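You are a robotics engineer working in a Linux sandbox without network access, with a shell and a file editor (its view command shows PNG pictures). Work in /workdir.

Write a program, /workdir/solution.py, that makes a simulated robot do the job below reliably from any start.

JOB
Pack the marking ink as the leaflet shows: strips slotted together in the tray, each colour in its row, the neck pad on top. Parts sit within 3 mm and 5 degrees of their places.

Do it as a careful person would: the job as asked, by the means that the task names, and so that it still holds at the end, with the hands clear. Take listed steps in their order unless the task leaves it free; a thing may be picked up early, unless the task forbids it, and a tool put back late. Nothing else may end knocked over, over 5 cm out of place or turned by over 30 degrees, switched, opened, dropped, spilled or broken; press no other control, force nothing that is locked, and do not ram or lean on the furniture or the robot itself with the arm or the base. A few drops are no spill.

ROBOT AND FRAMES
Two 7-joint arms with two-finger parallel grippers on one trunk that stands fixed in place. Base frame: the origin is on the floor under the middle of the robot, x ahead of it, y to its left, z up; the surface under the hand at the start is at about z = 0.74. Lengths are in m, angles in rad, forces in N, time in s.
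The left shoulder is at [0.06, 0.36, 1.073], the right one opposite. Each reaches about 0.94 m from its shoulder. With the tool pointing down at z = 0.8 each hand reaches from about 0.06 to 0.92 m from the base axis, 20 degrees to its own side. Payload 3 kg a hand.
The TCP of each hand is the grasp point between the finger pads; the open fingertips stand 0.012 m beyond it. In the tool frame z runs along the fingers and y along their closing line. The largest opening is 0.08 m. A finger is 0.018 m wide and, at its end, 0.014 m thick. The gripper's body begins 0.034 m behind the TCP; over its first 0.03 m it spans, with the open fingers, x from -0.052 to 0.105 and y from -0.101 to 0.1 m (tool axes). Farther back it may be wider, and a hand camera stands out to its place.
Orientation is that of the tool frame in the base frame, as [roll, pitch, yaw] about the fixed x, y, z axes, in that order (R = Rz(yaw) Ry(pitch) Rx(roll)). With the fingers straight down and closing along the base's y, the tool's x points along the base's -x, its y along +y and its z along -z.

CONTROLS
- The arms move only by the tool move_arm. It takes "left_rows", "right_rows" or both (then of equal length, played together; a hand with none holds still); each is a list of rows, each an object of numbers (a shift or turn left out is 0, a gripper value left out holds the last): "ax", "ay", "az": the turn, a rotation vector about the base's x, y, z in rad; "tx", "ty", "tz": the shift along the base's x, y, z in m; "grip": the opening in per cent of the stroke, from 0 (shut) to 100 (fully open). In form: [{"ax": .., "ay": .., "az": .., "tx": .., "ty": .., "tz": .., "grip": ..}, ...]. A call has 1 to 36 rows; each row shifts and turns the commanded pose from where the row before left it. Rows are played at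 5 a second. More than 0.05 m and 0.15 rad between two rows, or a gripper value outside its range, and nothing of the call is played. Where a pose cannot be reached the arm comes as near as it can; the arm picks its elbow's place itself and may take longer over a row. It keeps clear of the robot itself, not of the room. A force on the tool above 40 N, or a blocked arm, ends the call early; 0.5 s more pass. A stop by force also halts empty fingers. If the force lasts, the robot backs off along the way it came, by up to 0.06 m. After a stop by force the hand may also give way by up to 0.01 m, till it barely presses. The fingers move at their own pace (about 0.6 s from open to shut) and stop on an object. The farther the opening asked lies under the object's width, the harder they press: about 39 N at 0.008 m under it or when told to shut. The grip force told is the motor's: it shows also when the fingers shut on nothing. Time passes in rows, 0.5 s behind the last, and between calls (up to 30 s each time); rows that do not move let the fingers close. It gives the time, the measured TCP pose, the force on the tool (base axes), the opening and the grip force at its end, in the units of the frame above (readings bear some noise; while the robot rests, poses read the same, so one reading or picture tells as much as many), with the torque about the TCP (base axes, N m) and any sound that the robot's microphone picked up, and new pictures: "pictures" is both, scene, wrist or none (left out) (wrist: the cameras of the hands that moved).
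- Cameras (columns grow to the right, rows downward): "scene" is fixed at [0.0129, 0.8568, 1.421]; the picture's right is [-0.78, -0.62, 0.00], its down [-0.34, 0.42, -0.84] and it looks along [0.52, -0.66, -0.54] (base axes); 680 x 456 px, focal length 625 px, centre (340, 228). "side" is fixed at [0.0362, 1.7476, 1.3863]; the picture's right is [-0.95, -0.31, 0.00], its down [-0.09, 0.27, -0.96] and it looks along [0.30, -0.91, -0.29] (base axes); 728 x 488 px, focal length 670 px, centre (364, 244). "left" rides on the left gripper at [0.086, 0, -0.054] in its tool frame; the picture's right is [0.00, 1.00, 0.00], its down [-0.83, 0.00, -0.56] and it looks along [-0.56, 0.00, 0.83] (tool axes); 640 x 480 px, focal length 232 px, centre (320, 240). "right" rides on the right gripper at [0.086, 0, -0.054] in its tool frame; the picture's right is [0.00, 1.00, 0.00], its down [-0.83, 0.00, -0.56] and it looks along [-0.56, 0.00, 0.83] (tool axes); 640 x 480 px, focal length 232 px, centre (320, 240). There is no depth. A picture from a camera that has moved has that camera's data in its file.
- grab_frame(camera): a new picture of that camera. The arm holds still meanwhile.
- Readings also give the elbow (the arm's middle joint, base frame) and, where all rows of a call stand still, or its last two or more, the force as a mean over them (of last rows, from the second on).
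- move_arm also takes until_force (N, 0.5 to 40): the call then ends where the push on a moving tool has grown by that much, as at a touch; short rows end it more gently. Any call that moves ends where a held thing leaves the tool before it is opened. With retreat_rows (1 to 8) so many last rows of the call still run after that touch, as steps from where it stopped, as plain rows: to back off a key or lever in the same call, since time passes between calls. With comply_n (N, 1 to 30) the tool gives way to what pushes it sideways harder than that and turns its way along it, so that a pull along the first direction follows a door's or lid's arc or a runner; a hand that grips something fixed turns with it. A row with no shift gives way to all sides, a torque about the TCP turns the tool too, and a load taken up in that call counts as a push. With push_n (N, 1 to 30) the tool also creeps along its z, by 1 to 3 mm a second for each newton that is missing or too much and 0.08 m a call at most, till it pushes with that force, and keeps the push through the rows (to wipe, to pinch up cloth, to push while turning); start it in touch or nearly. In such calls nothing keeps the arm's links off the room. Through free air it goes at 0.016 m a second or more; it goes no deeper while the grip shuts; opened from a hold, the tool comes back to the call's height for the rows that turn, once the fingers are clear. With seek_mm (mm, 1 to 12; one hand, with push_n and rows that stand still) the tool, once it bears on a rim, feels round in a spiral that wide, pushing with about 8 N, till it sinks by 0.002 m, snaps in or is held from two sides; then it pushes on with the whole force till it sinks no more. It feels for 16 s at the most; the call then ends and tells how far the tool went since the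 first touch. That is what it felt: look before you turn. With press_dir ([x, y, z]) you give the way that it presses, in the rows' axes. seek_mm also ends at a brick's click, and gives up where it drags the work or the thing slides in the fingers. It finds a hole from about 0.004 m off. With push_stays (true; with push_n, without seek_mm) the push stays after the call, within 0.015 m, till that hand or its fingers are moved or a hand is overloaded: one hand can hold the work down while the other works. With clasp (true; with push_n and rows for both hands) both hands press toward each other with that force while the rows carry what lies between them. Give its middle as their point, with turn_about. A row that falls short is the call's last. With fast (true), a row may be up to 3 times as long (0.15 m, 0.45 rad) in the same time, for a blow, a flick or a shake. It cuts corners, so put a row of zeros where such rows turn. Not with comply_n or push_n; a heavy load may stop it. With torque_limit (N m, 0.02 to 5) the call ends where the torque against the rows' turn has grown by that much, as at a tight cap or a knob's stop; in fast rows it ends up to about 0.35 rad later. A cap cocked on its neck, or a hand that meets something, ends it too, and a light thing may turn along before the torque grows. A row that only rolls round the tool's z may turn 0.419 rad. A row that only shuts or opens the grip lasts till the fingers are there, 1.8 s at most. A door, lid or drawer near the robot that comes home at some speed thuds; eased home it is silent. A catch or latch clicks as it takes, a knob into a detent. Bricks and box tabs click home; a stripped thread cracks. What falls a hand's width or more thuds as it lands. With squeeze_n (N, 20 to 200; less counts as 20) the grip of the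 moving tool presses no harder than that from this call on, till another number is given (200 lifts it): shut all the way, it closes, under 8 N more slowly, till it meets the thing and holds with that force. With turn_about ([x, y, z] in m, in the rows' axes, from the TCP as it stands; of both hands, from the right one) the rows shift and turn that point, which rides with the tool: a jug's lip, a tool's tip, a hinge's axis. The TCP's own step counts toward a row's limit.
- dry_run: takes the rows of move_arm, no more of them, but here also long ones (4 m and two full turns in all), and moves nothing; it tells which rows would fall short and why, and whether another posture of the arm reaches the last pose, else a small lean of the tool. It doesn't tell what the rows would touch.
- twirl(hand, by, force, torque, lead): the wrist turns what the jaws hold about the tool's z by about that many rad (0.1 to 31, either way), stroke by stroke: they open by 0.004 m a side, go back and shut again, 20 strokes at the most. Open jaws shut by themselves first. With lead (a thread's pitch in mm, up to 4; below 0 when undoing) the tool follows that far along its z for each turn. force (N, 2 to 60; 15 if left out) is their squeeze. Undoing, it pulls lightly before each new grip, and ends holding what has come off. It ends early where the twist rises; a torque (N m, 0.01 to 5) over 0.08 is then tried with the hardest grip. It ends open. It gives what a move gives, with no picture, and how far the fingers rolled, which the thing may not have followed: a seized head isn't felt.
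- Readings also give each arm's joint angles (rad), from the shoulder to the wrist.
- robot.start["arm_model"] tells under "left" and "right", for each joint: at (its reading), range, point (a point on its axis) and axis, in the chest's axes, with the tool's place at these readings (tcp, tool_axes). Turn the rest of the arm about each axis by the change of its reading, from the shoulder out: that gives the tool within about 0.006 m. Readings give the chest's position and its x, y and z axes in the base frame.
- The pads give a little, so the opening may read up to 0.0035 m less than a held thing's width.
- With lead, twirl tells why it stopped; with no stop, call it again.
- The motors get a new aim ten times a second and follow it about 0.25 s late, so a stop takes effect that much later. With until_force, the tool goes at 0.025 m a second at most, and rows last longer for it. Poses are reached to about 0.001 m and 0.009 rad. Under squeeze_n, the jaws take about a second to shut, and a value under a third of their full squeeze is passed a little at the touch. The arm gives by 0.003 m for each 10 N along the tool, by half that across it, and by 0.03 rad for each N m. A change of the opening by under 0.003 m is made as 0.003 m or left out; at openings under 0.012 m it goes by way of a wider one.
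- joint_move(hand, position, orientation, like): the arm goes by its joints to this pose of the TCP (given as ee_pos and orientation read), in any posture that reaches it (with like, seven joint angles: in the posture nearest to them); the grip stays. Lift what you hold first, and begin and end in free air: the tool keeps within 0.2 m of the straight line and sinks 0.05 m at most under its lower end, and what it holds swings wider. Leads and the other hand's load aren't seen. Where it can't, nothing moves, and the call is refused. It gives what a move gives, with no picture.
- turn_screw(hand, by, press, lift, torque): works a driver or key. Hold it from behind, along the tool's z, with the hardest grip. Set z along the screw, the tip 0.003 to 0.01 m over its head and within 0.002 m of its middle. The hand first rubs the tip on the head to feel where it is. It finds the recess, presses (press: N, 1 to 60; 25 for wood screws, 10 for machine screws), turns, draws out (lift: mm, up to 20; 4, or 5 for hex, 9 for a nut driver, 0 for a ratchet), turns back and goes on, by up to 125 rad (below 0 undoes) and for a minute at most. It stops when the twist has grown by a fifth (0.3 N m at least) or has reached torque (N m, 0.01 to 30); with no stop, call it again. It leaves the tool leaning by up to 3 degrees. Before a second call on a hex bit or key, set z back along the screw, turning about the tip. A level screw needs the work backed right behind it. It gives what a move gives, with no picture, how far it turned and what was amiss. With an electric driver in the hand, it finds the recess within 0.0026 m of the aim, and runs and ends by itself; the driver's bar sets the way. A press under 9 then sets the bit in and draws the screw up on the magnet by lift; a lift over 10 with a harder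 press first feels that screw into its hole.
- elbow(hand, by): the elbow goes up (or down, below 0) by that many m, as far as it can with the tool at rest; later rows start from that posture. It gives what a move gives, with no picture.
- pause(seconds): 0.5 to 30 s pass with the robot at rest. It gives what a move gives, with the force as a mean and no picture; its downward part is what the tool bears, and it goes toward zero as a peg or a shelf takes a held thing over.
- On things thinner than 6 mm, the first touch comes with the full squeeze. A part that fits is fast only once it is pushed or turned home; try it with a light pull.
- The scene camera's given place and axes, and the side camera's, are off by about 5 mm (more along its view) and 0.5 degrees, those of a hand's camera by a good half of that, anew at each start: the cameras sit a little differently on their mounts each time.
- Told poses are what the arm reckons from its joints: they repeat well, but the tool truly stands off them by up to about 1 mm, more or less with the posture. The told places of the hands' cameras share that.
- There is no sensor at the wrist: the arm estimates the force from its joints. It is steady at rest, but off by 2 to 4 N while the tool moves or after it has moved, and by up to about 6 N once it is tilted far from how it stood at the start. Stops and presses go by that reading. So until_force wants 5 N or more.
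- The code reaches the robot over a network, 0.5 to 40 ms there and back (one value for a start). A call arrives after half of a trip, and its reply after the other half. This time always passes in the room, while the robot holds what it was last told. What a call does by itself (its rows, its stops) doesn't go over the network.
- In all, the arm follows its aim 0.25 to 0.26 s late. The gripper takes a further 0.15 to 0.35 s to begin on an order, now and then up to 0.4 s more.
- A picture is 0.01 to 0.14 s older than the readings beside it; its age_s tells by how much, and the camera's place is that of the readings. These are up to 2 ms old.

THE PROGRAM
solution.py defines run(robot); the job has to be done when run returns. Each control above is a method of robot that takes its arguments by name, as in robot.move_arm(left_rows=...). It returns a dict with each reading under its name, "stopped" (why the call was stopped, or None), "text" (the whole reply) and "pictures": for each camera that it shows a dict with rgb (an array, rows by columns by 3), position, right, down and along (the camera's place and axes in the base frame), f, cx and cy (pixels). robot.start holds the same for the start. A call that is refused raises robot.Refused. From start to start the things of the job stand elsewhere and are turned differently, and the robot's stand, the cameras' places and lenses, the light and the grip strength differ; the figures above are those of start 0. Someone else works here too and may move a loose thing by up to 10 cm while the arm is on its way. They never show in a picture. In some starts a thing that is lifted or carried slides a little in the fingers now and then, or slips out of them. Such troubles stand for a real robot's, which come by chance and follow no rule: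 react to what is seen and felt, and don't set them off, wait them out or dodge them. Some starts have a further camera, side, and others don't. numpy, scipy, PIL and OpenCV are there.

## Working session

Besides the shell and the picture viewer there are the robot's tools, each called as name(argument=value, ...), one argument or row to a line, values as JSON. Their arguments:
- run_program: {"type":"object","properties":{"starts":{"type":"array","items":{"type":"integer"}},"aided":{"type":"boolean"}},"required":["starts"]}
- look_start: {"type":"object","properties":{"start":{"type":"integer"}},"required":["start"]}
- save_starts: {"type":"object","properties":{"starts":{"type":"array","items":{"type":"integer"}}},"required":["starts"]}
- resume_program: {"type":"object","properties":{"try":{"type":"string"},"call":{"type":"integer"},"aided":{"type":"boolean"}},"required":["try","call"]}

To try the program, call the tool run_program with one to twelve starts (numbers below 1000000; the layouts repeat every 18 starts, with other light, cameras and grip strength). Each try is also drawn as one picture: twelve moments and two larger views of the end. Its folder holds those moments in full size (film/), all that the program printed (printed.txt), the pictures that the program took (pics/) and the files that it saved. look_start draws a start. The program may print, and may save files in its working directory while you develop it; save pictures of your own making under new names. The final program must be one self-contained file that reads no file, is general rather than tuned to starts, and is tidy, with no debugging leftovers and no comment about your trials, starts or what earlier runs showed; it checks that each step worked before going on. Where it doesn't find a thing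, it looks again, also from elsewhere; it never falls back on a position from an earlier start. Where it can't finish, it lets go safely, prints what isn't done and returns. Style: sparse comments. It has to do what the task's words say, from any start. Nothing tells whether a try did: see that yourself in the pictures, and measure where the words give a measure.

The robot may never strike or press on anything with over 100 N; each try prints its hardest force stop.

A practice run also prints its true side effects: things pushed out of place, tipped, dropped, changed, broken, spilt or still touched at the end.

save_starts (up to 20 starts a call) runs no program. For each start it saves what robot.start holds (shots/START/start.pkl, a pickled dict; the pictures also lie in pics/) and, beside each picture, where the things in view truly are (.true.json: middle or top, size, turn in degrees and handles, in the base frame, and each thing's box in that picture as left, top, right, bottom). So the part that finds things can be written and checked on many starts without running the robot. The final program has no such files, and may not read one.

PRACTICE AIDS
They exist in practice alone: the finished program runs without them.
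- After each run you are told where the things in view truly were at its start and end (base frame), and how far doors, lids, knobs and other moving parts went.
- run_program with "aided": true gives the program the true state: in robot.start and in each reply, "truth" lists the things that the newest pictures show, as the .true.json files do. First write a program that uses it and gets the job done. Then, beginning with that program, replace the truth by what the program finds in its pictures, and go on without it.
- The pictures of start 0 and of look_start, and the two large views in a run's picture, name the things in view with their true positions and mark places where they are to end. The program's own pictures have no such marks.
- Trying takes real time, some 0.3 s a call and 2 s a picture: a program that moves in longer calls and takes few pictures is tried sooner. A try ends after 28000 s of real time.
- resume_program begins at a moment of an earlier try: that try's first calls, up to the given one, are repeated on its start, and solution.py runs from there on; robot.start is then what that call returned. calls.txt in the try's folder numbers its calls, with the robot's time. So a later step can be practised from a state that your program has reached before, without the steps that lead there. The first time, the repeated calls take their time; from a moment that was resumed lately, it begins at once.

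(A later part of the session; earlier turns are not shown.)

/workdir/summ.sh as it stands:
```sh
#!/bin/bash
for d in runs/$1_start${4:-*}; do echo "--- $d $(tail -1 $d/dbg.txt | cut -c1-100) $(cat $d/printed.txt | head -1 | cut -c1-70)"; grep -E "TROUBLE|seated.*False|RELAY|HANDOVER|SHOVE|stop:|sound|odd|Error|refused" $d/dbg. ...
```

```bash
cd /workdir && ./summ.sh 023 150 12 2>&1 | head -120; grep "seated neck" runs/023*/dbg.txt | cut -c1-200
```

```text
--- runs/023_start200 END 356 702.0 
   stop: 100 183.0 stopped in row 3 left hand: the held thing left the tool; the commanded pose is now the measured o
!! 100 183.0 put stopped in row 3 left hand: the held thing left the tool; the commanded pose is now the measured one
128 236s [black [0.468 -0.095 0.76] -33.0 90] seen bla0.468,-0.096!z0.760,t89,h-123
!! 157 309.8 put the black bottle does not go down to its place
180 358s [black [0.659 0.013 0.922] 74.0 48] seen 
186 372s RELAY 0.4400,-0.0700,0.7400,-0.0
265 524s RELAY 0.5000,0.0050,0.7400,90.0
   stop: 296 587.5 stopped in row 4 right hand: the held thing left the tool; the commanded pose is now the measured 
!! 296 587.5 step stopped in row 4 right hand: the held thing left the tool; the commanded pose is now the measured one
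302 603s [] seen 
--- runs/023_start201 END 244 466.8 
--- runs/023_start202 END 272 514.2 
   stop: 133 241.1 stopped in row 4 right hand: the held thing left the tool; the commanded pose is now the measured 
!! 133 241.1 step stopped in row 4 right hand: the held thing left the tool; the commanded pose is now the measured one
139 257s [] seen 
!! 221 413.0 step the arm fell short
227 433s [] seen 
--- runs/023_start203 END 248 466.6 
--- runs/023_start204 END 252 467.7 
--- runs/023_start205 END 409 1001.5 
   stop: 112 225.6 stopped in row 4 right hand: the held thing left the tool; the commanded pose is now the measured 
!! 112 225.6 put stopped in row 4 right hand: the held thing left the tool; the commanded pose is now the measured one
!! 182 526.9 survey not all parts can be found
220 611s [black [0.803 -0.037 0.76] 162.0 90] seen bla0.802,-0.038!z0.760,t91,h71
225 641s wipe SHOVE way [-12.9 -37.9 -0.0]
249 693s [black [0.789 -0.064 0.759] 162.0 90] seen bla0.789,-0.065!z0.759,t90,h72
249 693s drag SHOVE True 0 {}
249 693s make_room RELAY room for bla0.802,-0.038!z0.760,t91,h71
270 753s HO right s0.34 c0.23 h82 cost 0.0 true [1.9 -0.1 -0.2] tilt 31
--- runs/023_start206 END 249 450.8 
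--- runs/023_start207 END 252 467.0 
--- runs/023_start208 END 300 631.7 
118 244s RELAY 0.6650,-0.0850,0.7400,22.5
165 340s RELAY 0.5000,-0.2200,0.7400,15.0
212 440s RELAY 0.5000,-0.0550,0.7400,37.5
259 548s RELAY 0.5000,-0.1000,0.7400,75.0
runs/023_start200/dbg.txt:355 697s seated neck pad True [-1.0 0.7 70.0 0.0 0.0 -0.7] s0.69 c0.00 h535
runs/023_start201/dbg.txt:243 462s seated neck pad True [0.2 0.1 70.0 0.0 0.0 2.4] s0.72 c0.00 h503
runs/023_start202/dbg.txt:271 510s seated neck pad True [0.2 0.7 70.0 0.0 0.0 -3.2] s0.59 c0.00 h522
runs/023_start203/dbg.txt:247 462s seated neck pad True [-0.8 0.7 70.0 0.0 0.0 1.2] s0.70 c0.00 h557
runs/023_start204/dbg.txt:251 461s seated neck pad True [-0.4 0.5 70.0 0.0 0.0 -1.4] s0.59 c0.00 h580
runs/023_start205/dbg.txt:408 997s seated neck pad True [0.4 0.9 70.0 0.0 0.0 0.9] s0.60 c0.00 h524
runs/023_start206/dbg.txt:247 438s seated neck pad True [0.1 0.5 70.0 0.0 0.0 4.2] s0.43 c0.00 h370
runs/023_start207/dbg.txt:251 460s seated neck pad True [0.3 -0.0 70.0 0.0 0.0 -2.4] s0.55 c0.00 h471
runs/023_start208/dbg.txt:299 627s seated neck pad True [0.0 0.4 70.0 0.0 0.0 4.3] s0.69 c0.00 h479
```

```bash
cd /workdir && grep -n "seated" src/*.py | cut -c1-220; sed -n 1,200p src/z_debug.py | grep -n "def _fmt\|def _err\|def _" | head -30
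```

```text
src/f_job.py:387:    def seated(self, hand, place, thing, view):
src/f_job.py:432:        if not self.seated(hand, places[index], plan.thing, view):
src/z_debug.py:72:_wrap(Job, 'seated', lambda s, r, hand, place, thing, view: '%s %s' % (place.name, r) + (' %s %s' % (_v(twist(inverse(s.bench.tray.T) @ thing.like(thing.T, s.bench.tray.T))), _m(_LAST[0])) if thing is s
6:def _say(*a):
8:def _p(T):
11:    def __init__(s, robot):
21:    def __getattr__(s, name):
35:def _wrap(cls, name, show):
48:def _m(m): return 'none' if not m else 's%.2f c%.2f h%d' % (m.share, m.clash, m.hits)
49:def _v(x): return '[' + ' '.join('%.1f' % (1000 * a) for a in x) + ']'
50:def _held(job, hand):
60:def _b(b): return '%s%.3f,%.3f' % (b.name[:3], *b.middle[:2]) + ('' if not b.astray else '!z%.3f,t%.0f,h%.0f' % (b.middle[2], np.degrees(np.arccos(min(b.T[2, 2], 1))), np.degrees(np.arctan2(b.T[1, 2], b.T[0, 2]))))
63:def _refresh2(s, thing, view, within):
95:def _pick2(job, plan):
107:def _go2(hand, *goals, **k):
119:def _step2(job, places):
130:def _choose2(job, things, targets=None, **k):
144:def _seize2(hand, thing, grasp, pose):
152:def _init2(job, robot): _init(job, robot); _JOB[0] = job
159:def _refresh4(s, thing, view, within):
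```

```bash
cd /workdir && cat src/f_job.py
```

```text
# ---------------------------------------------------------------- the job

CARRY = TABLE + .12
LOOKOUTS = (
    {"left": (((.50, .40, 1.06), 0, -.3), ((.64, .14, 1.06), 0, -.2)),
     "right": (((.47, -.28, 1.06), 0, -.3), ((.68, -.16, 1.06), 0, -.2))},
    {"left": (((.66, .46, 1.06), -1.2, -.2), ((.42, .12, 1.06), -1.2, -.3)),
     "right": (((.42, -.10, 1.06), 1.2, -.3), ((.70, -.40, 1.06), 1.0, -.1))},
)
MEETING = (.46, 0, 1.02)
NUDGES = .002 * np.array([(0, 0, 0), (0, 1, 0), (0, -1, 0), (1, 0, 0), (-1, 0, 0)])
SETBACKS = 20
Plan = collections.namedtuple("Plan", "hand thing grasp pick index put")


def carried(T, thing, grasp):
    """The tool pose over T at which the thing, held by this grasp, clears all others."""
    return moved(T, dz=max(CARRY - apply(T @ inverse(grasp.T), thing.hull)[:, 2].min(), .03))


def best_poses(hand, thing, T, grasp, opening, points):
    """Tool poses that hold the thing at T by this grasp, each with its cost, cheapest first."""
    found, rise = [], carried(T @ grasp.T, thing, grasp)[2, 3] - (T @ grasp.T)[2, 3]
    points = points[np.linalg.norm(points - T[:3, 3], axis=1) < .42]
    for variant in thing.variants(T):
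        pose = variant @ grasp.T
        cost = max(hand.strain(pose), hand.strain(moved(pose, dz=rise)))
        if cost < np.inf and (gap := clearance(pose, opening, points)) > .0015:
            found.append((cost + 1.5 * ramp(gap, .012, .0015), pose))
    return sorted(found, key=lambda option: option[0])


class Job:
    def __init__(self, robot):
        self.hands = [Hand(robot, name) for name in ("left", "right")]
        self.bench = Bench()
        self.active, self.rounds = self.hands[0], 0

    def other(self, hand):
        return self.hands[hand is self.hands[0]]

    # ---- moving about

    def route(self, hand, start, goal, thing=None, grasp=None):
        """Goals that lead from start to goal within reach and clear of all things, or None."""
        points = np.vstack([self.bench.obstacles(thing), self.other(hand).bulk])
        tree = cKDTree(points) if thing else None

        def passable(T):
            if thing and tree.query(apply(T @ inverse(grasp.T), thing.bulk))[0].min() < .01:
                return False
            return .17 < hand.stretch(T) < .714 and clearance(T, .04, points) > .006

        middle = (hand.coordinates(start) + hand.coordinates(goal)) / 2
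        inward = -np.array([np.cos(hand.bearing(middle)), np.sin(hand.bearing(middle))])
        detours = [[]] + [[moved(posed(middle), *inward * pull, rise)] for pull, rise in (
            (.07, 0), (0, .05), (.15, .03), (-.1, 0), (.08, .09), (.25, .08), (.1, .15))]
        for via in detours:
            goals = via + [goal]
            path = [T for A, B in zip([start] + via, goals) for T in hand.between(A, B, .025, .15)]
            if all(map(passable, path[1:-1])):
                return goals
        return None

    def can_go(self, hand, goal, *further):
        way = self.route(hand, hand.aim, goal, hand.load, hand.grasp)
        return bool(way) and hand.reaches(way + list(further))

    def move(self, hand, goal, **options):
        self.active, way = hand, self.route(hand, hand.aim, goal, hand.load, hand.grasp)
        if not way:
            raise Trouble("there is no clear way")
        return hand.go(*way, **options)

    def park(self, hand):
        if apart(hand.aim, hand.rest) > .01:
            self.move(hand, hand.rest, exact=False)
            hand.settle()

    def make_way(self, hand):
        self.park(self.other(hand))
        self.active = hand

    def travel(self, hand, goal, **options):
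        self.make_way(hand)
        return self.move(hand, goal, **options)

    # ---- looking

    def look_from(self, hand, T):
        return hand.unmasked(self.travel(hand, T, opening=None if hand.load else .08, look=True, exact=False))

    def look_round(self):
        self.rounds += 1
        return [self.look_from(hand, tool(*spot)) for hand in sorted(self.hands, key=lambda h: h is not self.active)
                for spot in LOOKOUTS[(self.rounds - 1) % 2][hand.name]]

    def nearest(self, xy):
        return min(self.hands, key=lambda hand: np.linalg.norm(hand.shoulder[:2] - xy))

    def look_closely(self, xy, hand):
        """Views of one spot with the wrist turned this way and that."""
        bearing, points, views = hand.bearing(xy), self.bench.obstacles(), []
        inward = -np.array([np.cos(bearing), np.sin(bearing)])
        self.make_way(hand)
        for turn, height, lean in ((1.4, .26, 0), (.7, .2, 0), (0, .21, -.25), (-.7, .2, 0), (-1.6, .26, 0)):
            z, yaw = TABLE + height + .04 * bool(hand.load), bearing + hand.side * turn
            poses = (tool((*(xy + inward * pull), z), yaw, lean) for pull in np.r_[.02:.5:.01, 0:-.2:-.01])
            T = next((T for T in poses if .25 < hand.stretch(T) < .69 and clearance(T, .08, points) > .029), None)
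            if T is not None and self.can_go(hand, T):
                views.append(self.look_from(hand, T))
        return views

    def look_about(self, xy):
        """Views of one spot from above and aslant from all sides."""
        hand, points = self.nearest(xy), self.bench.obstacles()
        views = self.look_closely(xy, hand)
        for x, y, z in lathe([(.18, TABLE + .21)], 6):
            poses = [tool((xy[0] + x, xy[1] + y, z), np.arctan2(y, x) + turn) for turn in (-1.8, 1.8)]
            T = min(poses, key=hand.strain)
            if hand.strain(T) < 1.2 and clearance(T, .08, points) > .029 and self.can_go(hand, T):
                views.append(self.look_from(hand, T))
        return views

    def survey(self, mishap):
        """Find all things anew, looking closer and from elsewhere for as long as something is amiss."""
        bench, views, visited = self.bench, self.look_round(), []
        former = bench.scattered
        for _ in range(7):
            complete = bench.take_stock(views, [thing for thing in former if thing not in bench.scattered])
            spots = [stray.middle[:2] for stray in bench.strays]
            if not complete:
                spots += [mishap] + [thing.middle[:2] for thing in former if bench.missing(thing.name) and all(
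                    apart(thing.T, other.T) > .02 for other in bench.scattered)] + [bench.tray.xy]
            spots = [spot for spot in spots if all(np.linalg.norm(spot - other) > .12 for other in visited)]
            if complete and not spots:
                return
            visited += spots[:1]
            views += self.look_about(spots[0]) if spots else self.look_round()
        raise Stuck("not all parts can be found")

    def calibrate(self, hand, lookouts):
        """Learn the seat of the hand's camera from near and far views of the tray."""
        tray = self.bench.tray
        views, hand.mount.T, hand.mount.swell = self.look_closely(tray.xy, hand), np.eye(4), 0.0
        match = fit(tray, views, tray.T, reaches=(16, 12, 8, 5, 3, 2, 2, 2), mount=hand.mount)
        if match.share < .7 or match.clash > .05:
            hand.mount.T, hand.mount.swell = np.eye(4), 0.0
            raise Trouble("the views of the tray disagree")
        far = [view for view in lookouts if view.mount is hand.mount]
        tray.T = fit(tray, views + far, match.T, reaches=(4, 3, 2, 2), mount=hand.mount).T
        return views

    def prepare(self):
        self.bench = bench = Bench()
        views = self.look_round()
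        for thing in (bench.tray, bench.leaflet):
            thing.T = next(iter(search(thing, views, bench.area, 1)), None)
            if thing.T is None:
                raise Trouble(f"the {thing.name} is not in sight")
        for hand in sorted(self.hands, key=lambda h: h is not self.active):
            views += self.calibrate(hand, views)
        bench.find_worktop(views)
        if not bench.take_stock(views) and not bench.take_stock(views := self.look_round() + self.look_round()):
            raise Trouble("not all parts can be found")
        bench.lay_out(bench.read_leaflet(views))

    # ---- planning

    def put_poses(self, hand, thing, T, grasp, points):
        if grasp.use != "pack" and (grasp.use != "stand" or self.bench.tray.covers(T[:3, 3])):
            return []
        return best_poses(hand, thing, T, grasp, grasp.narrow, points)[:2]

    def plans(self, things, targets):
        """Ways to take one of the things and set it down at one of the targets (None: only to take it),
        the cheapest first."""
        options = []
        around = [self.bench.obstacles(thing) for thing in things]
        everything = around[0] if len(things) == 1 else self.bench.obstacles()
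        for grasp, hand in itertools.product(things[0].grasps, self.hands):
            if len(options) >= 8 and grasp.cost > sorted(cost for cost, _ in options)[7]:
                continue
            starts = [(*start, thing) for thing, points in zip(things, around)
                      for start in best_poses(hand, thing, thing.T, grasp, grasp.wide, points)[:2]]
            ends = [(0, None, None)] if targets is None else [
                (*end, index) for index, T in enumerate(targets if starts else ())
                for end in self.put_poses(hand, things[0], T, grasp, everything)]
            base = grasp.cost + .2 * (hand is not self.active)
            options += [(base + a + b, Plan(hand, thing, grasp, pick, index, put))
                        for (a, pick, thing), (b, put, index) in itertools.product(starts, ends)]
        return [plan for _, plan in sorted(options, key=lambda option: option[0])]

    def choose(self, things, targets=None, later=()):
        """The first plan that the arm can follow. A grasp that can't put the thing down has to allow passing it on."""
        plans = (plan for plan in self.plans(things, targets) if plan.grasp.use in ("pack", "stand")
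                 or self.meetings(plan.hand, plan.thing, plan.grasp, later, .014))
        for plan in itertools.islice(plans, 12):
            hand, thing, grasp, pick, _, put = plan
            self.make_way(hand)
            over = carried(pick, thing, grasp)
            onward = [] if put is None else self.route(hand, over, carried(put, thing, grasp), thing, grasp)
            if onward is not None and self.can_go(hand, over, pick, over, *onward, *[put][:len(onward)]):
                return plan
        return None

    def can_take(self, thing, points=None):
        points = self.bench.obstacles(thing) if points is None else points
        return any(best_poses(hand, thing, thing.T, grasp, grasp.wide, points)
                   for grasp in thing.grasps for hand in self.hands)

    def rests(self, thing, targets=()):
        """Poses at which the thing can be put down, such that a hand can bring it on to the targets."""
        bench = self.bench
        spots = bench.rack.vacant if isinstance(thing, Strip) else bench.free_spots(thing.room, thing)
        return list(itertools.islice((T for T in spots[:24] if not targets or self.plans([thing.at(T)], targets)), 6))

    def meetings(self, giver, thing, held, targets, gap):
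        """Grasps for the other hand, each with a pose in the air at which to pass it the load. They are those
        that serve for a target, or else those that leave room for the giver to take it back by one that does."""
        taker, points = self.other(giver), self.bench.obstacles(thing)
        turns = thing.variants(np.eye(4))[::len(thing.turns) // 8 or 1]

        def grasps(hand=None):
            return [grasp._replace(T=turn @ grasp.T) for grasp in thing.grasps if grasp.use != "lift" and (
                not hand or any(self.put_poses(hand, thing, T, grasp, points) for T in targets)) for turn in turns]

        options = [grasp for grasp in grasps(taker) if room_for(held, grasp, gap)]
        if not options:
            last = grasps(giver)
            options = [grasp for grasp in grasps() if room_for(held, grasp, gap)
                       and (not last or any(room_for(grasp, other) for other in last))]
        found = []
        for grasp in sorted(options, key=lambda grasp: grasp.cost)[:32]:
            A, B = held.T, grasp.T
            axes = [5 * (backed(A, .2) - backed(B, .2))[:3, 3], (A + B)[:3, 2]]
            facing = Rotation.align_vectors([(0, giver.side, 0), (0, 0, -1)], axes)[0].as_rotvec()
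            poses = [frame(MEETING, turn) @ frame(turn=facing) @ frame(-(A + B)[:3, 3] / 2)
                     for turn in grid((0, -.3, .3), (0, -.3), (0, -.5, .5, -1, 1))]
            costs = [grasp.cost + giver.strain(T @ A) + taker.strain(T @ B) + 2 * abs(((T @ A) - (T @ B))[0, 2])
                     for T in poses]
            found.append((min(costs), grasp, poses[np.argmin(costs)]))
        return [(grasp, T) for cost, grasp, T in sorted(found, key=lambda option: option[0]) if cost < np.inf]

    # ---- handling

    def pick(self, plan):
        bench, (hand, thing, grasp, pose) = self.bench, plan[:4]
        seen = bench.rack if thing in bench.rack.strips else thing
        link, fallen_card = inverse(seen.T) @ pose, thing.astray and thing.tint == "card"
        view = self.travel(hand, carried(pose, thing, grasp), opening=grasp.wide, look=True)
        # A single view places a fallen card less well than the many that found it.
        bench.refresh(copy.copy(seen) if fallen_card else seen, view, .02 if fallen_card else .01)
        pose = seen.T @ link
        deeper = .008 if grasp.use == "lift" else 0
        touched = hand.feel(backed(pose, .03)) if thing.astray else hand.go(backed(pose, .03))
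        if touched or hand.feel(backed(pose, -deeper), look=True) > deeper + .002:
            raise Trouble(f"something is in the way at the {thing.name}")
        if not thing.astray:
            match = fit(seen, [hand.view()], seen.T)
            if match.share < .25 or apart(match.T, seen.T) > .006:
                raise Trouble(f"the {seen.name} has moved")
        hand.seize(thing, grasp, pose)
        bench.held = thing
        bench.remove(thing)
        hand.go(carried(hand.aim, thing, hand.grasp))

    def hand_over(self, giver, targets):
        thing, taker = giver.load, self.other(giver)
        for grasp, T in self.meetings(giver, thing, giver.grasp, targets, .01)[:10]:
            self.make_way(giver)
            if self.can_go(giver, T @ giver.grasp.T):
                views, pose = [self.move(giver, T @ giver.grasp.T, look=True)], T @ grasp.T
                if self.can_go(taker, backed(pose, .06), pose):
                    break
        else:
            raise Trouble(f"the {thing.name} can't be passed to the other hand")
        for side in (-.07, .07):
            lookout = pose @ frame((0, side, -.07))
            if clearance(lookout, .08, giver.bulk) > .012 and self.can_go(taker, lookout):
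                views.append(self.move(taker, lookout, opening=.08, look=True))
        opening = grasp.wide + .008
        views.append(self.move(taker, backed(pose, .06), opening=opening, look=True))
< truncated lines 284-308 >
... {thing.name} has left the hand")
        if isinstance(thing, Strip):
            view = view.behind([other.body for other in self.bench.things()])
            match = fit(thing, [view], T, (.002, .001, 0, 0, 0, .005), view.tool, (20, 10, 5, 3))
            T = T @ frame(((inverse(T) @ match.T)[0, 3], 0, 0))
        elif isinstance(thing, Pad):
            match = fit(thing, [view], T, (.003, .002, .002, .01, .02, .01), view.tool)
            T = match.T if match.good else T
        hand.grasp = hand.grasp._replace(T=inverse(T) @ view.tool)

    def viewpoint(self, hand, T):
        """From where to look at the load and its place: a little aside, where the load would hide too much."""
        over = carried(T @ hand.grasp.T, hand.load, hand.grasp)
        aside = {Pad: -.06 * T[:3, 0], Strip: .045 * over[:3, 0] * (1, 1, 0)}.get(type(hand.load), np.zeros(3))
        for part in (1, .6, .3):
            there = moved(over, *aside * part)
            if hand.stretch(there) < .711 and clearance(there, .04, self.bench.obstacles()) > .01:
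                return there
        return over

    def put(self, hand, T, anchor=None):
        """Carry the load to the pose T, which moves with the anchor; let it down, let go and look."""
        bench, thing = self.bench, hand.load
        if thing.tint == "card":
            thing.astray = False
        view = self.travel(hand, self.viewpoint(hand, T), look=True)
        self.check_grasp(hand, view)
        if anchor:
            at = inverse(anchor.T) @ T
            bench.refresh(anchor, hand.unmasked(view), .01)
            T = anchor.T @ at
        pose = T @ hand.grasp.T
        over = carried(pose, thing, hand.grasp)
        via = [over] if apart(over, hand.aim) > .006 else []
        hand.go(*via, moved(pose, dz=thing.entry + .018))
        for nudge in NUDGES:
            if nudge.any():
                hand.go(moved(hand.aim, dz=.008), moved(pose, *T[:3, :3] @ nudge + (0, 0, early + .005)))
            early = hand.feel(moved(pose, *T[:3, :3] @ nudge - (0, 0, .003)))
            if early < (.01 if nudge.any() else .023):
                break
        else:
            # A strip that has caught swings in the fingers; the other hand has to take it afresh.
            hand.grasp = hand.grasp._replace(use="hold" if isinstance(thing, Strip) else hand.grasp.use)
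            raise Trouble(f"the {thing.name} does not go down to its place")
        hand.grip(hand.grasp.narrow)
        hand.load, bench.held, thing.T = None, None, T
        if early > .01 and anchor and thing is not bench.pad:
            self.press_home(hand, thing, pose)
        return hand.go(over, look=True)

    @staticmethod
    def press_home(hand, thing, pose):
        """A part that touched too soon has slid in the fingers or is stuck; a press on its top tells which."""
        touch = moved(pose, dz=thing.body[:, 2].max() - apply(pose, grid((-.009, .009), [0], [.012]))[:, 2].min())
        hand.go(moved(touch, dz=.035))
        hand.grip(0)
        if hand.feel(moved(touch, dz=-.003), force=12) > .007:
            raise Trouble(f"the {thing.name} is stuck above its place")

    def bring(self, targets):
        """Pass the load between the hands till one can set it down at a target, the first ones preferred.
        Gives that hand, the target's index and the load's pose there."""
        for _ in range(4):
            hand = next(hand for hand in self.hands if hand.load)
            thing, grasp = hand.load, hand.grasp
            self.make_way(hand)
            for index, T in enumerate(targets):
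                for _, pose in self.put_poses(hand, thing, T, grasp, self.bench.obstacles()):
                    if self.can_go(hand, carried(pose, thing, grasp), pose):
                        return hand, index, pose @ inverse(grasp.T)
            self.hand_over(hand, targets)
        raise Trouble(f"the {thing.name} can't be set down")

    def set_down(self, hand, T):
        thing = hand.load
        self.put(hand, T, self.bench.rack if isinstance(thing, Strip) else None)
        self.bench.rest(thing)

    def seated(self, hand, place, thing, view):
        bench = self.bench
        if thing is bench.pad:
            views = self.look_about(bench.tray.xy)
            base = fit(bench.tray, [v.behind([thing.body]) for v in views], bench.tray.T)
            top = fit(thing, views, thing.T, reaches=(8, 5, 3, 2, 2))
            if not (base.good and top.good):
                raise Trouble("the neck pad does not show on the tray")
            bench.tray.T, thing.T = base.T, top.T
            return apart(top.T, base.T @ place.at) < .002
        bench.refresh(bench.tray, view, .015)
        T = bench.tray.T @ place.at
        return shows_strip([view], thing, T) if isinstance(thing, Strip) else shows_cap([view], thing, T)

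    def next_things(self, name):
        """Things of which one is to be moved now: a fallen one that may be in the way, else the parts that are due."""
        bench = self.bench
        due = [thing for thing in bench.loose if thing.name == name]
        for thing in bench.strays:
            if thing.tint == "card" or thing.middle[2] > TABLE + .025:
                on_tray = cKDTree(bench.tray.body).query(thing.body)[0].min() < .01 or bench.tray.covers(thing.middle)
                others = [other for other in due if other is not thing]
                if on_tray or not any(map(self.can_take, others)) or self.can_take(thing):
                    return [thing]
        return due

    def step(self, places):
        """Bring one part to one of these places, or a step nearer to that; tells whether it is packed."""
        bench = self.bench
        things = self.next_things(places[0].name)
        targets = [bench.tray.T @ place.at for place in places if place.name == things[0].name]
        if plan := self.choose(things, targets):
            self.pick(plan)
            hand, index, T = plan.hand, plan.index, plan.put @ inverse(plan.grasp.T)
        elif plan := self.choose(things, later=targets):
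            rests = self.rests(plan.thing, targets)
            self.pick(plan)
            hand, index, T = self.bring(targets + rests)
        else:
            self.make_room(things[0])
            return False
        if index >= len(targets):
            self.set_down(hand, T)
            return False
        view = self.put(hand, T, bench.tray)
        if not self.seated(hand, places[index], plan.thing, view):
            raise Trouble(f"the {plan.thing.name} does not sit right")
        places[index].part = plan.thing
        for stray in [thing for thing in bench.strays if thing.tint == "card"][:1]:
            self.survey(stray.middle[:2])
        return True

    # ---- things that no hand can take where they are

    def make_room(self, thing):
        """Move something out of the way, or drag the thing to where it can be taken."""
        bench = self.bench
        movable = [other for other in bench.loose if other is not thing and not isinstance(other, Strip)]
        gaps = [np.linalg.norm(other.middle - thing.middle) for other in movable]
        near = [movable[k] for k in np.argsort(gaps) if gaps[k] < .2]
        blockers = [other for k, other in enumerate(near, 1) if self.can_take(thing, bench.obstacles(thing, *near[:k]))]
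        if not (any(self.set_aside(other, thing) for other in blockers[:1]) or self.drag(thing, 0)
                or any(self.set_aside(other, thing) for other in near[:3]) or self.drag(thing, .4)):
            raise Stuck(f"no hand can take the {thing.name}")

    def set_aside(self, other, thing):
        spots = self.bench.free_spots(other.room, other)
        for T in [T for T in spots if np.linalg.norm(T[:3, 3] - thing.middle) > .18 + other.room][:20]:
            if plan := self.choose([other], [T]):
                self.pick(plan)
                self.set_down(plan.hand, plan.put @ inverse(plan.grasp.T))
                return True
        return False

    def shifts(self, thing, points, rubbing):
        """Shifts that bring a fallen thing to where it can be taken; that part of it may rub on other things."""
        up, height, _, drawn, pushed = thing.lying()
        level = Rotation.align_vectors([(0, 0, 1)], [up])[0].as_rotvec()
        T = frame((*thing.middle[:2], TABLE + height), level) @ frame(-thing.middle) @ thing.T
        area = apply(T, thing.bulk)
        props = cKDTree(area[:, :2]).query(points[:, :2])[0] < .012
        others = cKDTree(points[~props & (points[:, 2] < TABLE + .08), :2])
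        options = []
        for shift in (length * way for length in np.arange(.04, .28, .03) for way in drawn + pushed):
            swept = area + np.linspace(0, 1, 24)[:, None, None] * shift
            rubbed = np.mean(others.query(swept[..., :2])[0].min(0) < .008)
            if rubbed <= rubbing and self.bench.on_worktop(area + shift).all():
                options.append((rubbed, shift))
        return (shift for _, shift in sorted(options, key=lambda option: option[0])
                if all(self.can_take(thing.at(moved(T, *part * shift)), points) for part in (.8, 1)))

    @staticmethod
    def strokes(thing, shift):
        """Where the fingertips begin in order to shift the thing, their way, and the hand's method for it."""
        up, height, spots, _, pushed = thing.lying()
        if any(way @ unit(shift) > .9 for way in pushed):
            behind = spots.mean(0) - .043 * unit(shift)
            return [((*behind[:2], TABLE + z), shift + .011 * unit(shift), Hand.push) for z in (.012, .022, .028)]
        spots = sorted(spots, key=lambda spot: spot[2] - .3 * spot @ unit(shift))
        return [(spot + up * height, shift + (0, 0, TABLE + height - spot[2]), Hand.wipe) for spot in spots]

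    def drag(self, thing, rubbing):
        """Move a fallen thing with the shut fingers to where it can be taken."""
        if not thing.astray or thing is self.bench.pad:
            return False
        points = self.bench.obstacles(thing)
        for shift in itertools.islice(self.shifts(thing, points, rubbing), 12):
            for (tip, way, method), lean, hand, yaw in itertools.product(
                    self.strokes(thing, shift), (0, -.4, .4, .8), self.hands, np.radians(np.arange(0, 360, 30))):
                start = backed(tool(tip, yaw, lean), .012 + .009 * abs(lean))
                end = moved(start, *way)
                path = [moved(start, dz=CARRY - tip[2]), start, end, moved(end, dz=CARRY - tip[2] - way[2])]
                if max(map(hand.strain, path)) < 2.2 and all(
                        clearance(pose, 0, points) > .002 for pose in [start] + hand.between(start, end, .015)):
                    self.make_way(hand)
                    if self.can_go(hand, *path):
                        self.move(hand, path[0], opening=0)
                        method(hand, start, way * (1, 1, 0))
                        hand.go(moved(hand.aim, dz=path[3][2, 3] - hand.aim[2, 3]), exact=False)
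                        self.survey((thing.middle + shift)[:2])
                        return True
        return False

    # ---- setbacks

    def withdraw(self):
        """Draw the working hand back and up, with its load if it still has it."""
        bench, hand = self.bench, self.active
        for each in self.hands:
            each.load = each.load if each.holding else None
        bench.held = self.hands[0].load or self.hands[1].load
        if hand.load:
            rise = carried(hand.aim, hand.load, hand.grasp)[2, 3] - hand.aim[2, 3]
        else:
            if hand.reply[hand.name + "_grip_force"] > 5:
                hand.grip(min(hand.opening + .013, .08))
            if clearance(hand.aim, hand.opening, np.vstack([bench.obstacles(), self.other(hand).bulk])) < .02:
                hand.go(backed(hand.aim, .03), exact=False)
            rise = CARRY + .088 - hand.aim[2, 3]
        if rise > .031:
            hand.go(moved(hand.aim, dz=rise), exact=False)

    def put_back(self):
        if self.bench.held:
            hand, _, T = self.bring(self.rests(self.bench.held))
            self.set_down(hand, T)

    def lay_down(self):
        """Lower the load onto free table however it sits in the fingers, and tell where."""
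        for hand in (hand for hand in self.hands if hand.load):
            thing, grasp = hand.load, hand.grasp
            self.make_way(hand)
            for spot in (T[:3, 3] for room in (.13, .1, .07, .04) for T in self.bench.free_spots(room)[:12]):
                T = tool(spot, hand.bearing(spot))
                low = moved(T, dz=max(TABLE - apply(T @ inverse(grasp.T), thing.bulk)[:, 2].min(), .014))
                if self.can_go(hand, over := carried(low, thing, grasp), low):
                    self.move(hand, over)
                    hand.feel(low)
                    hand.grip(grasp.wide)
                    hand.load = self.bench.held = None
                    hand.go(over)
                    return spot[:2]
            raise Stuck(f"there is no room for the {thing.name}")
        return None

    def work(self):
        setbacks = lost = 0
        while True:
            try:
                if lost:
                    spot = self.active.T[:2, 3]
                    self.active.shunned.append(self.active.T)
                    self.withdraw()
                    if lost > 2 and self.bench.held:
                        spot = self.lay_down()
                if not self.bench.stages:
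                    self.prepare()
                elif lost:
                    self.survey(spot)
                    self.put_back()
                lost = 0
                stage = next((stage for stage in self.bench.stages if not all(place.part for place in stage)), None)
                if not stage:
                    return
                setbacks += 1
                if self.step([place for place in stage if not place.part]):
                    setbacks, self.hands[0].shunned, self.hands[1].shunned = 0, [], []
                if setbacks > SETBACKS:
                    raise Trouble(f"the {stage[0].name} can't be brought to its place")
            except Trouble as trouble:
                setbacks, lost = setbacks + (6 if isinstance(trouble, Stuck) else 2), lost + 1
                if setbacks > SETBACKS:
                    raise

    def finish(self):
        """Leave with empty hands, whatever came before."""
        for action in (self.withdraw, self.put_back, self.lay_down, *(lambda h=h: self.park(h) for h in self.hands)):
            try:
                action()
            except Trouble as trouble:
                print("While clearing the hands:", trouble)


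def run(robot):
    job = Job(robot)
    try:
        job.work()
    except Trouble as trouble:
        left = collections.Counter(PARTS) - collections.Counter(part.name for part in job.bench.packed)
        print(f"Stopped, since {trouble}. Not packed:", ", ".join(f"{count} x {name}" for name, count in left.items()))
    job.finish()
```

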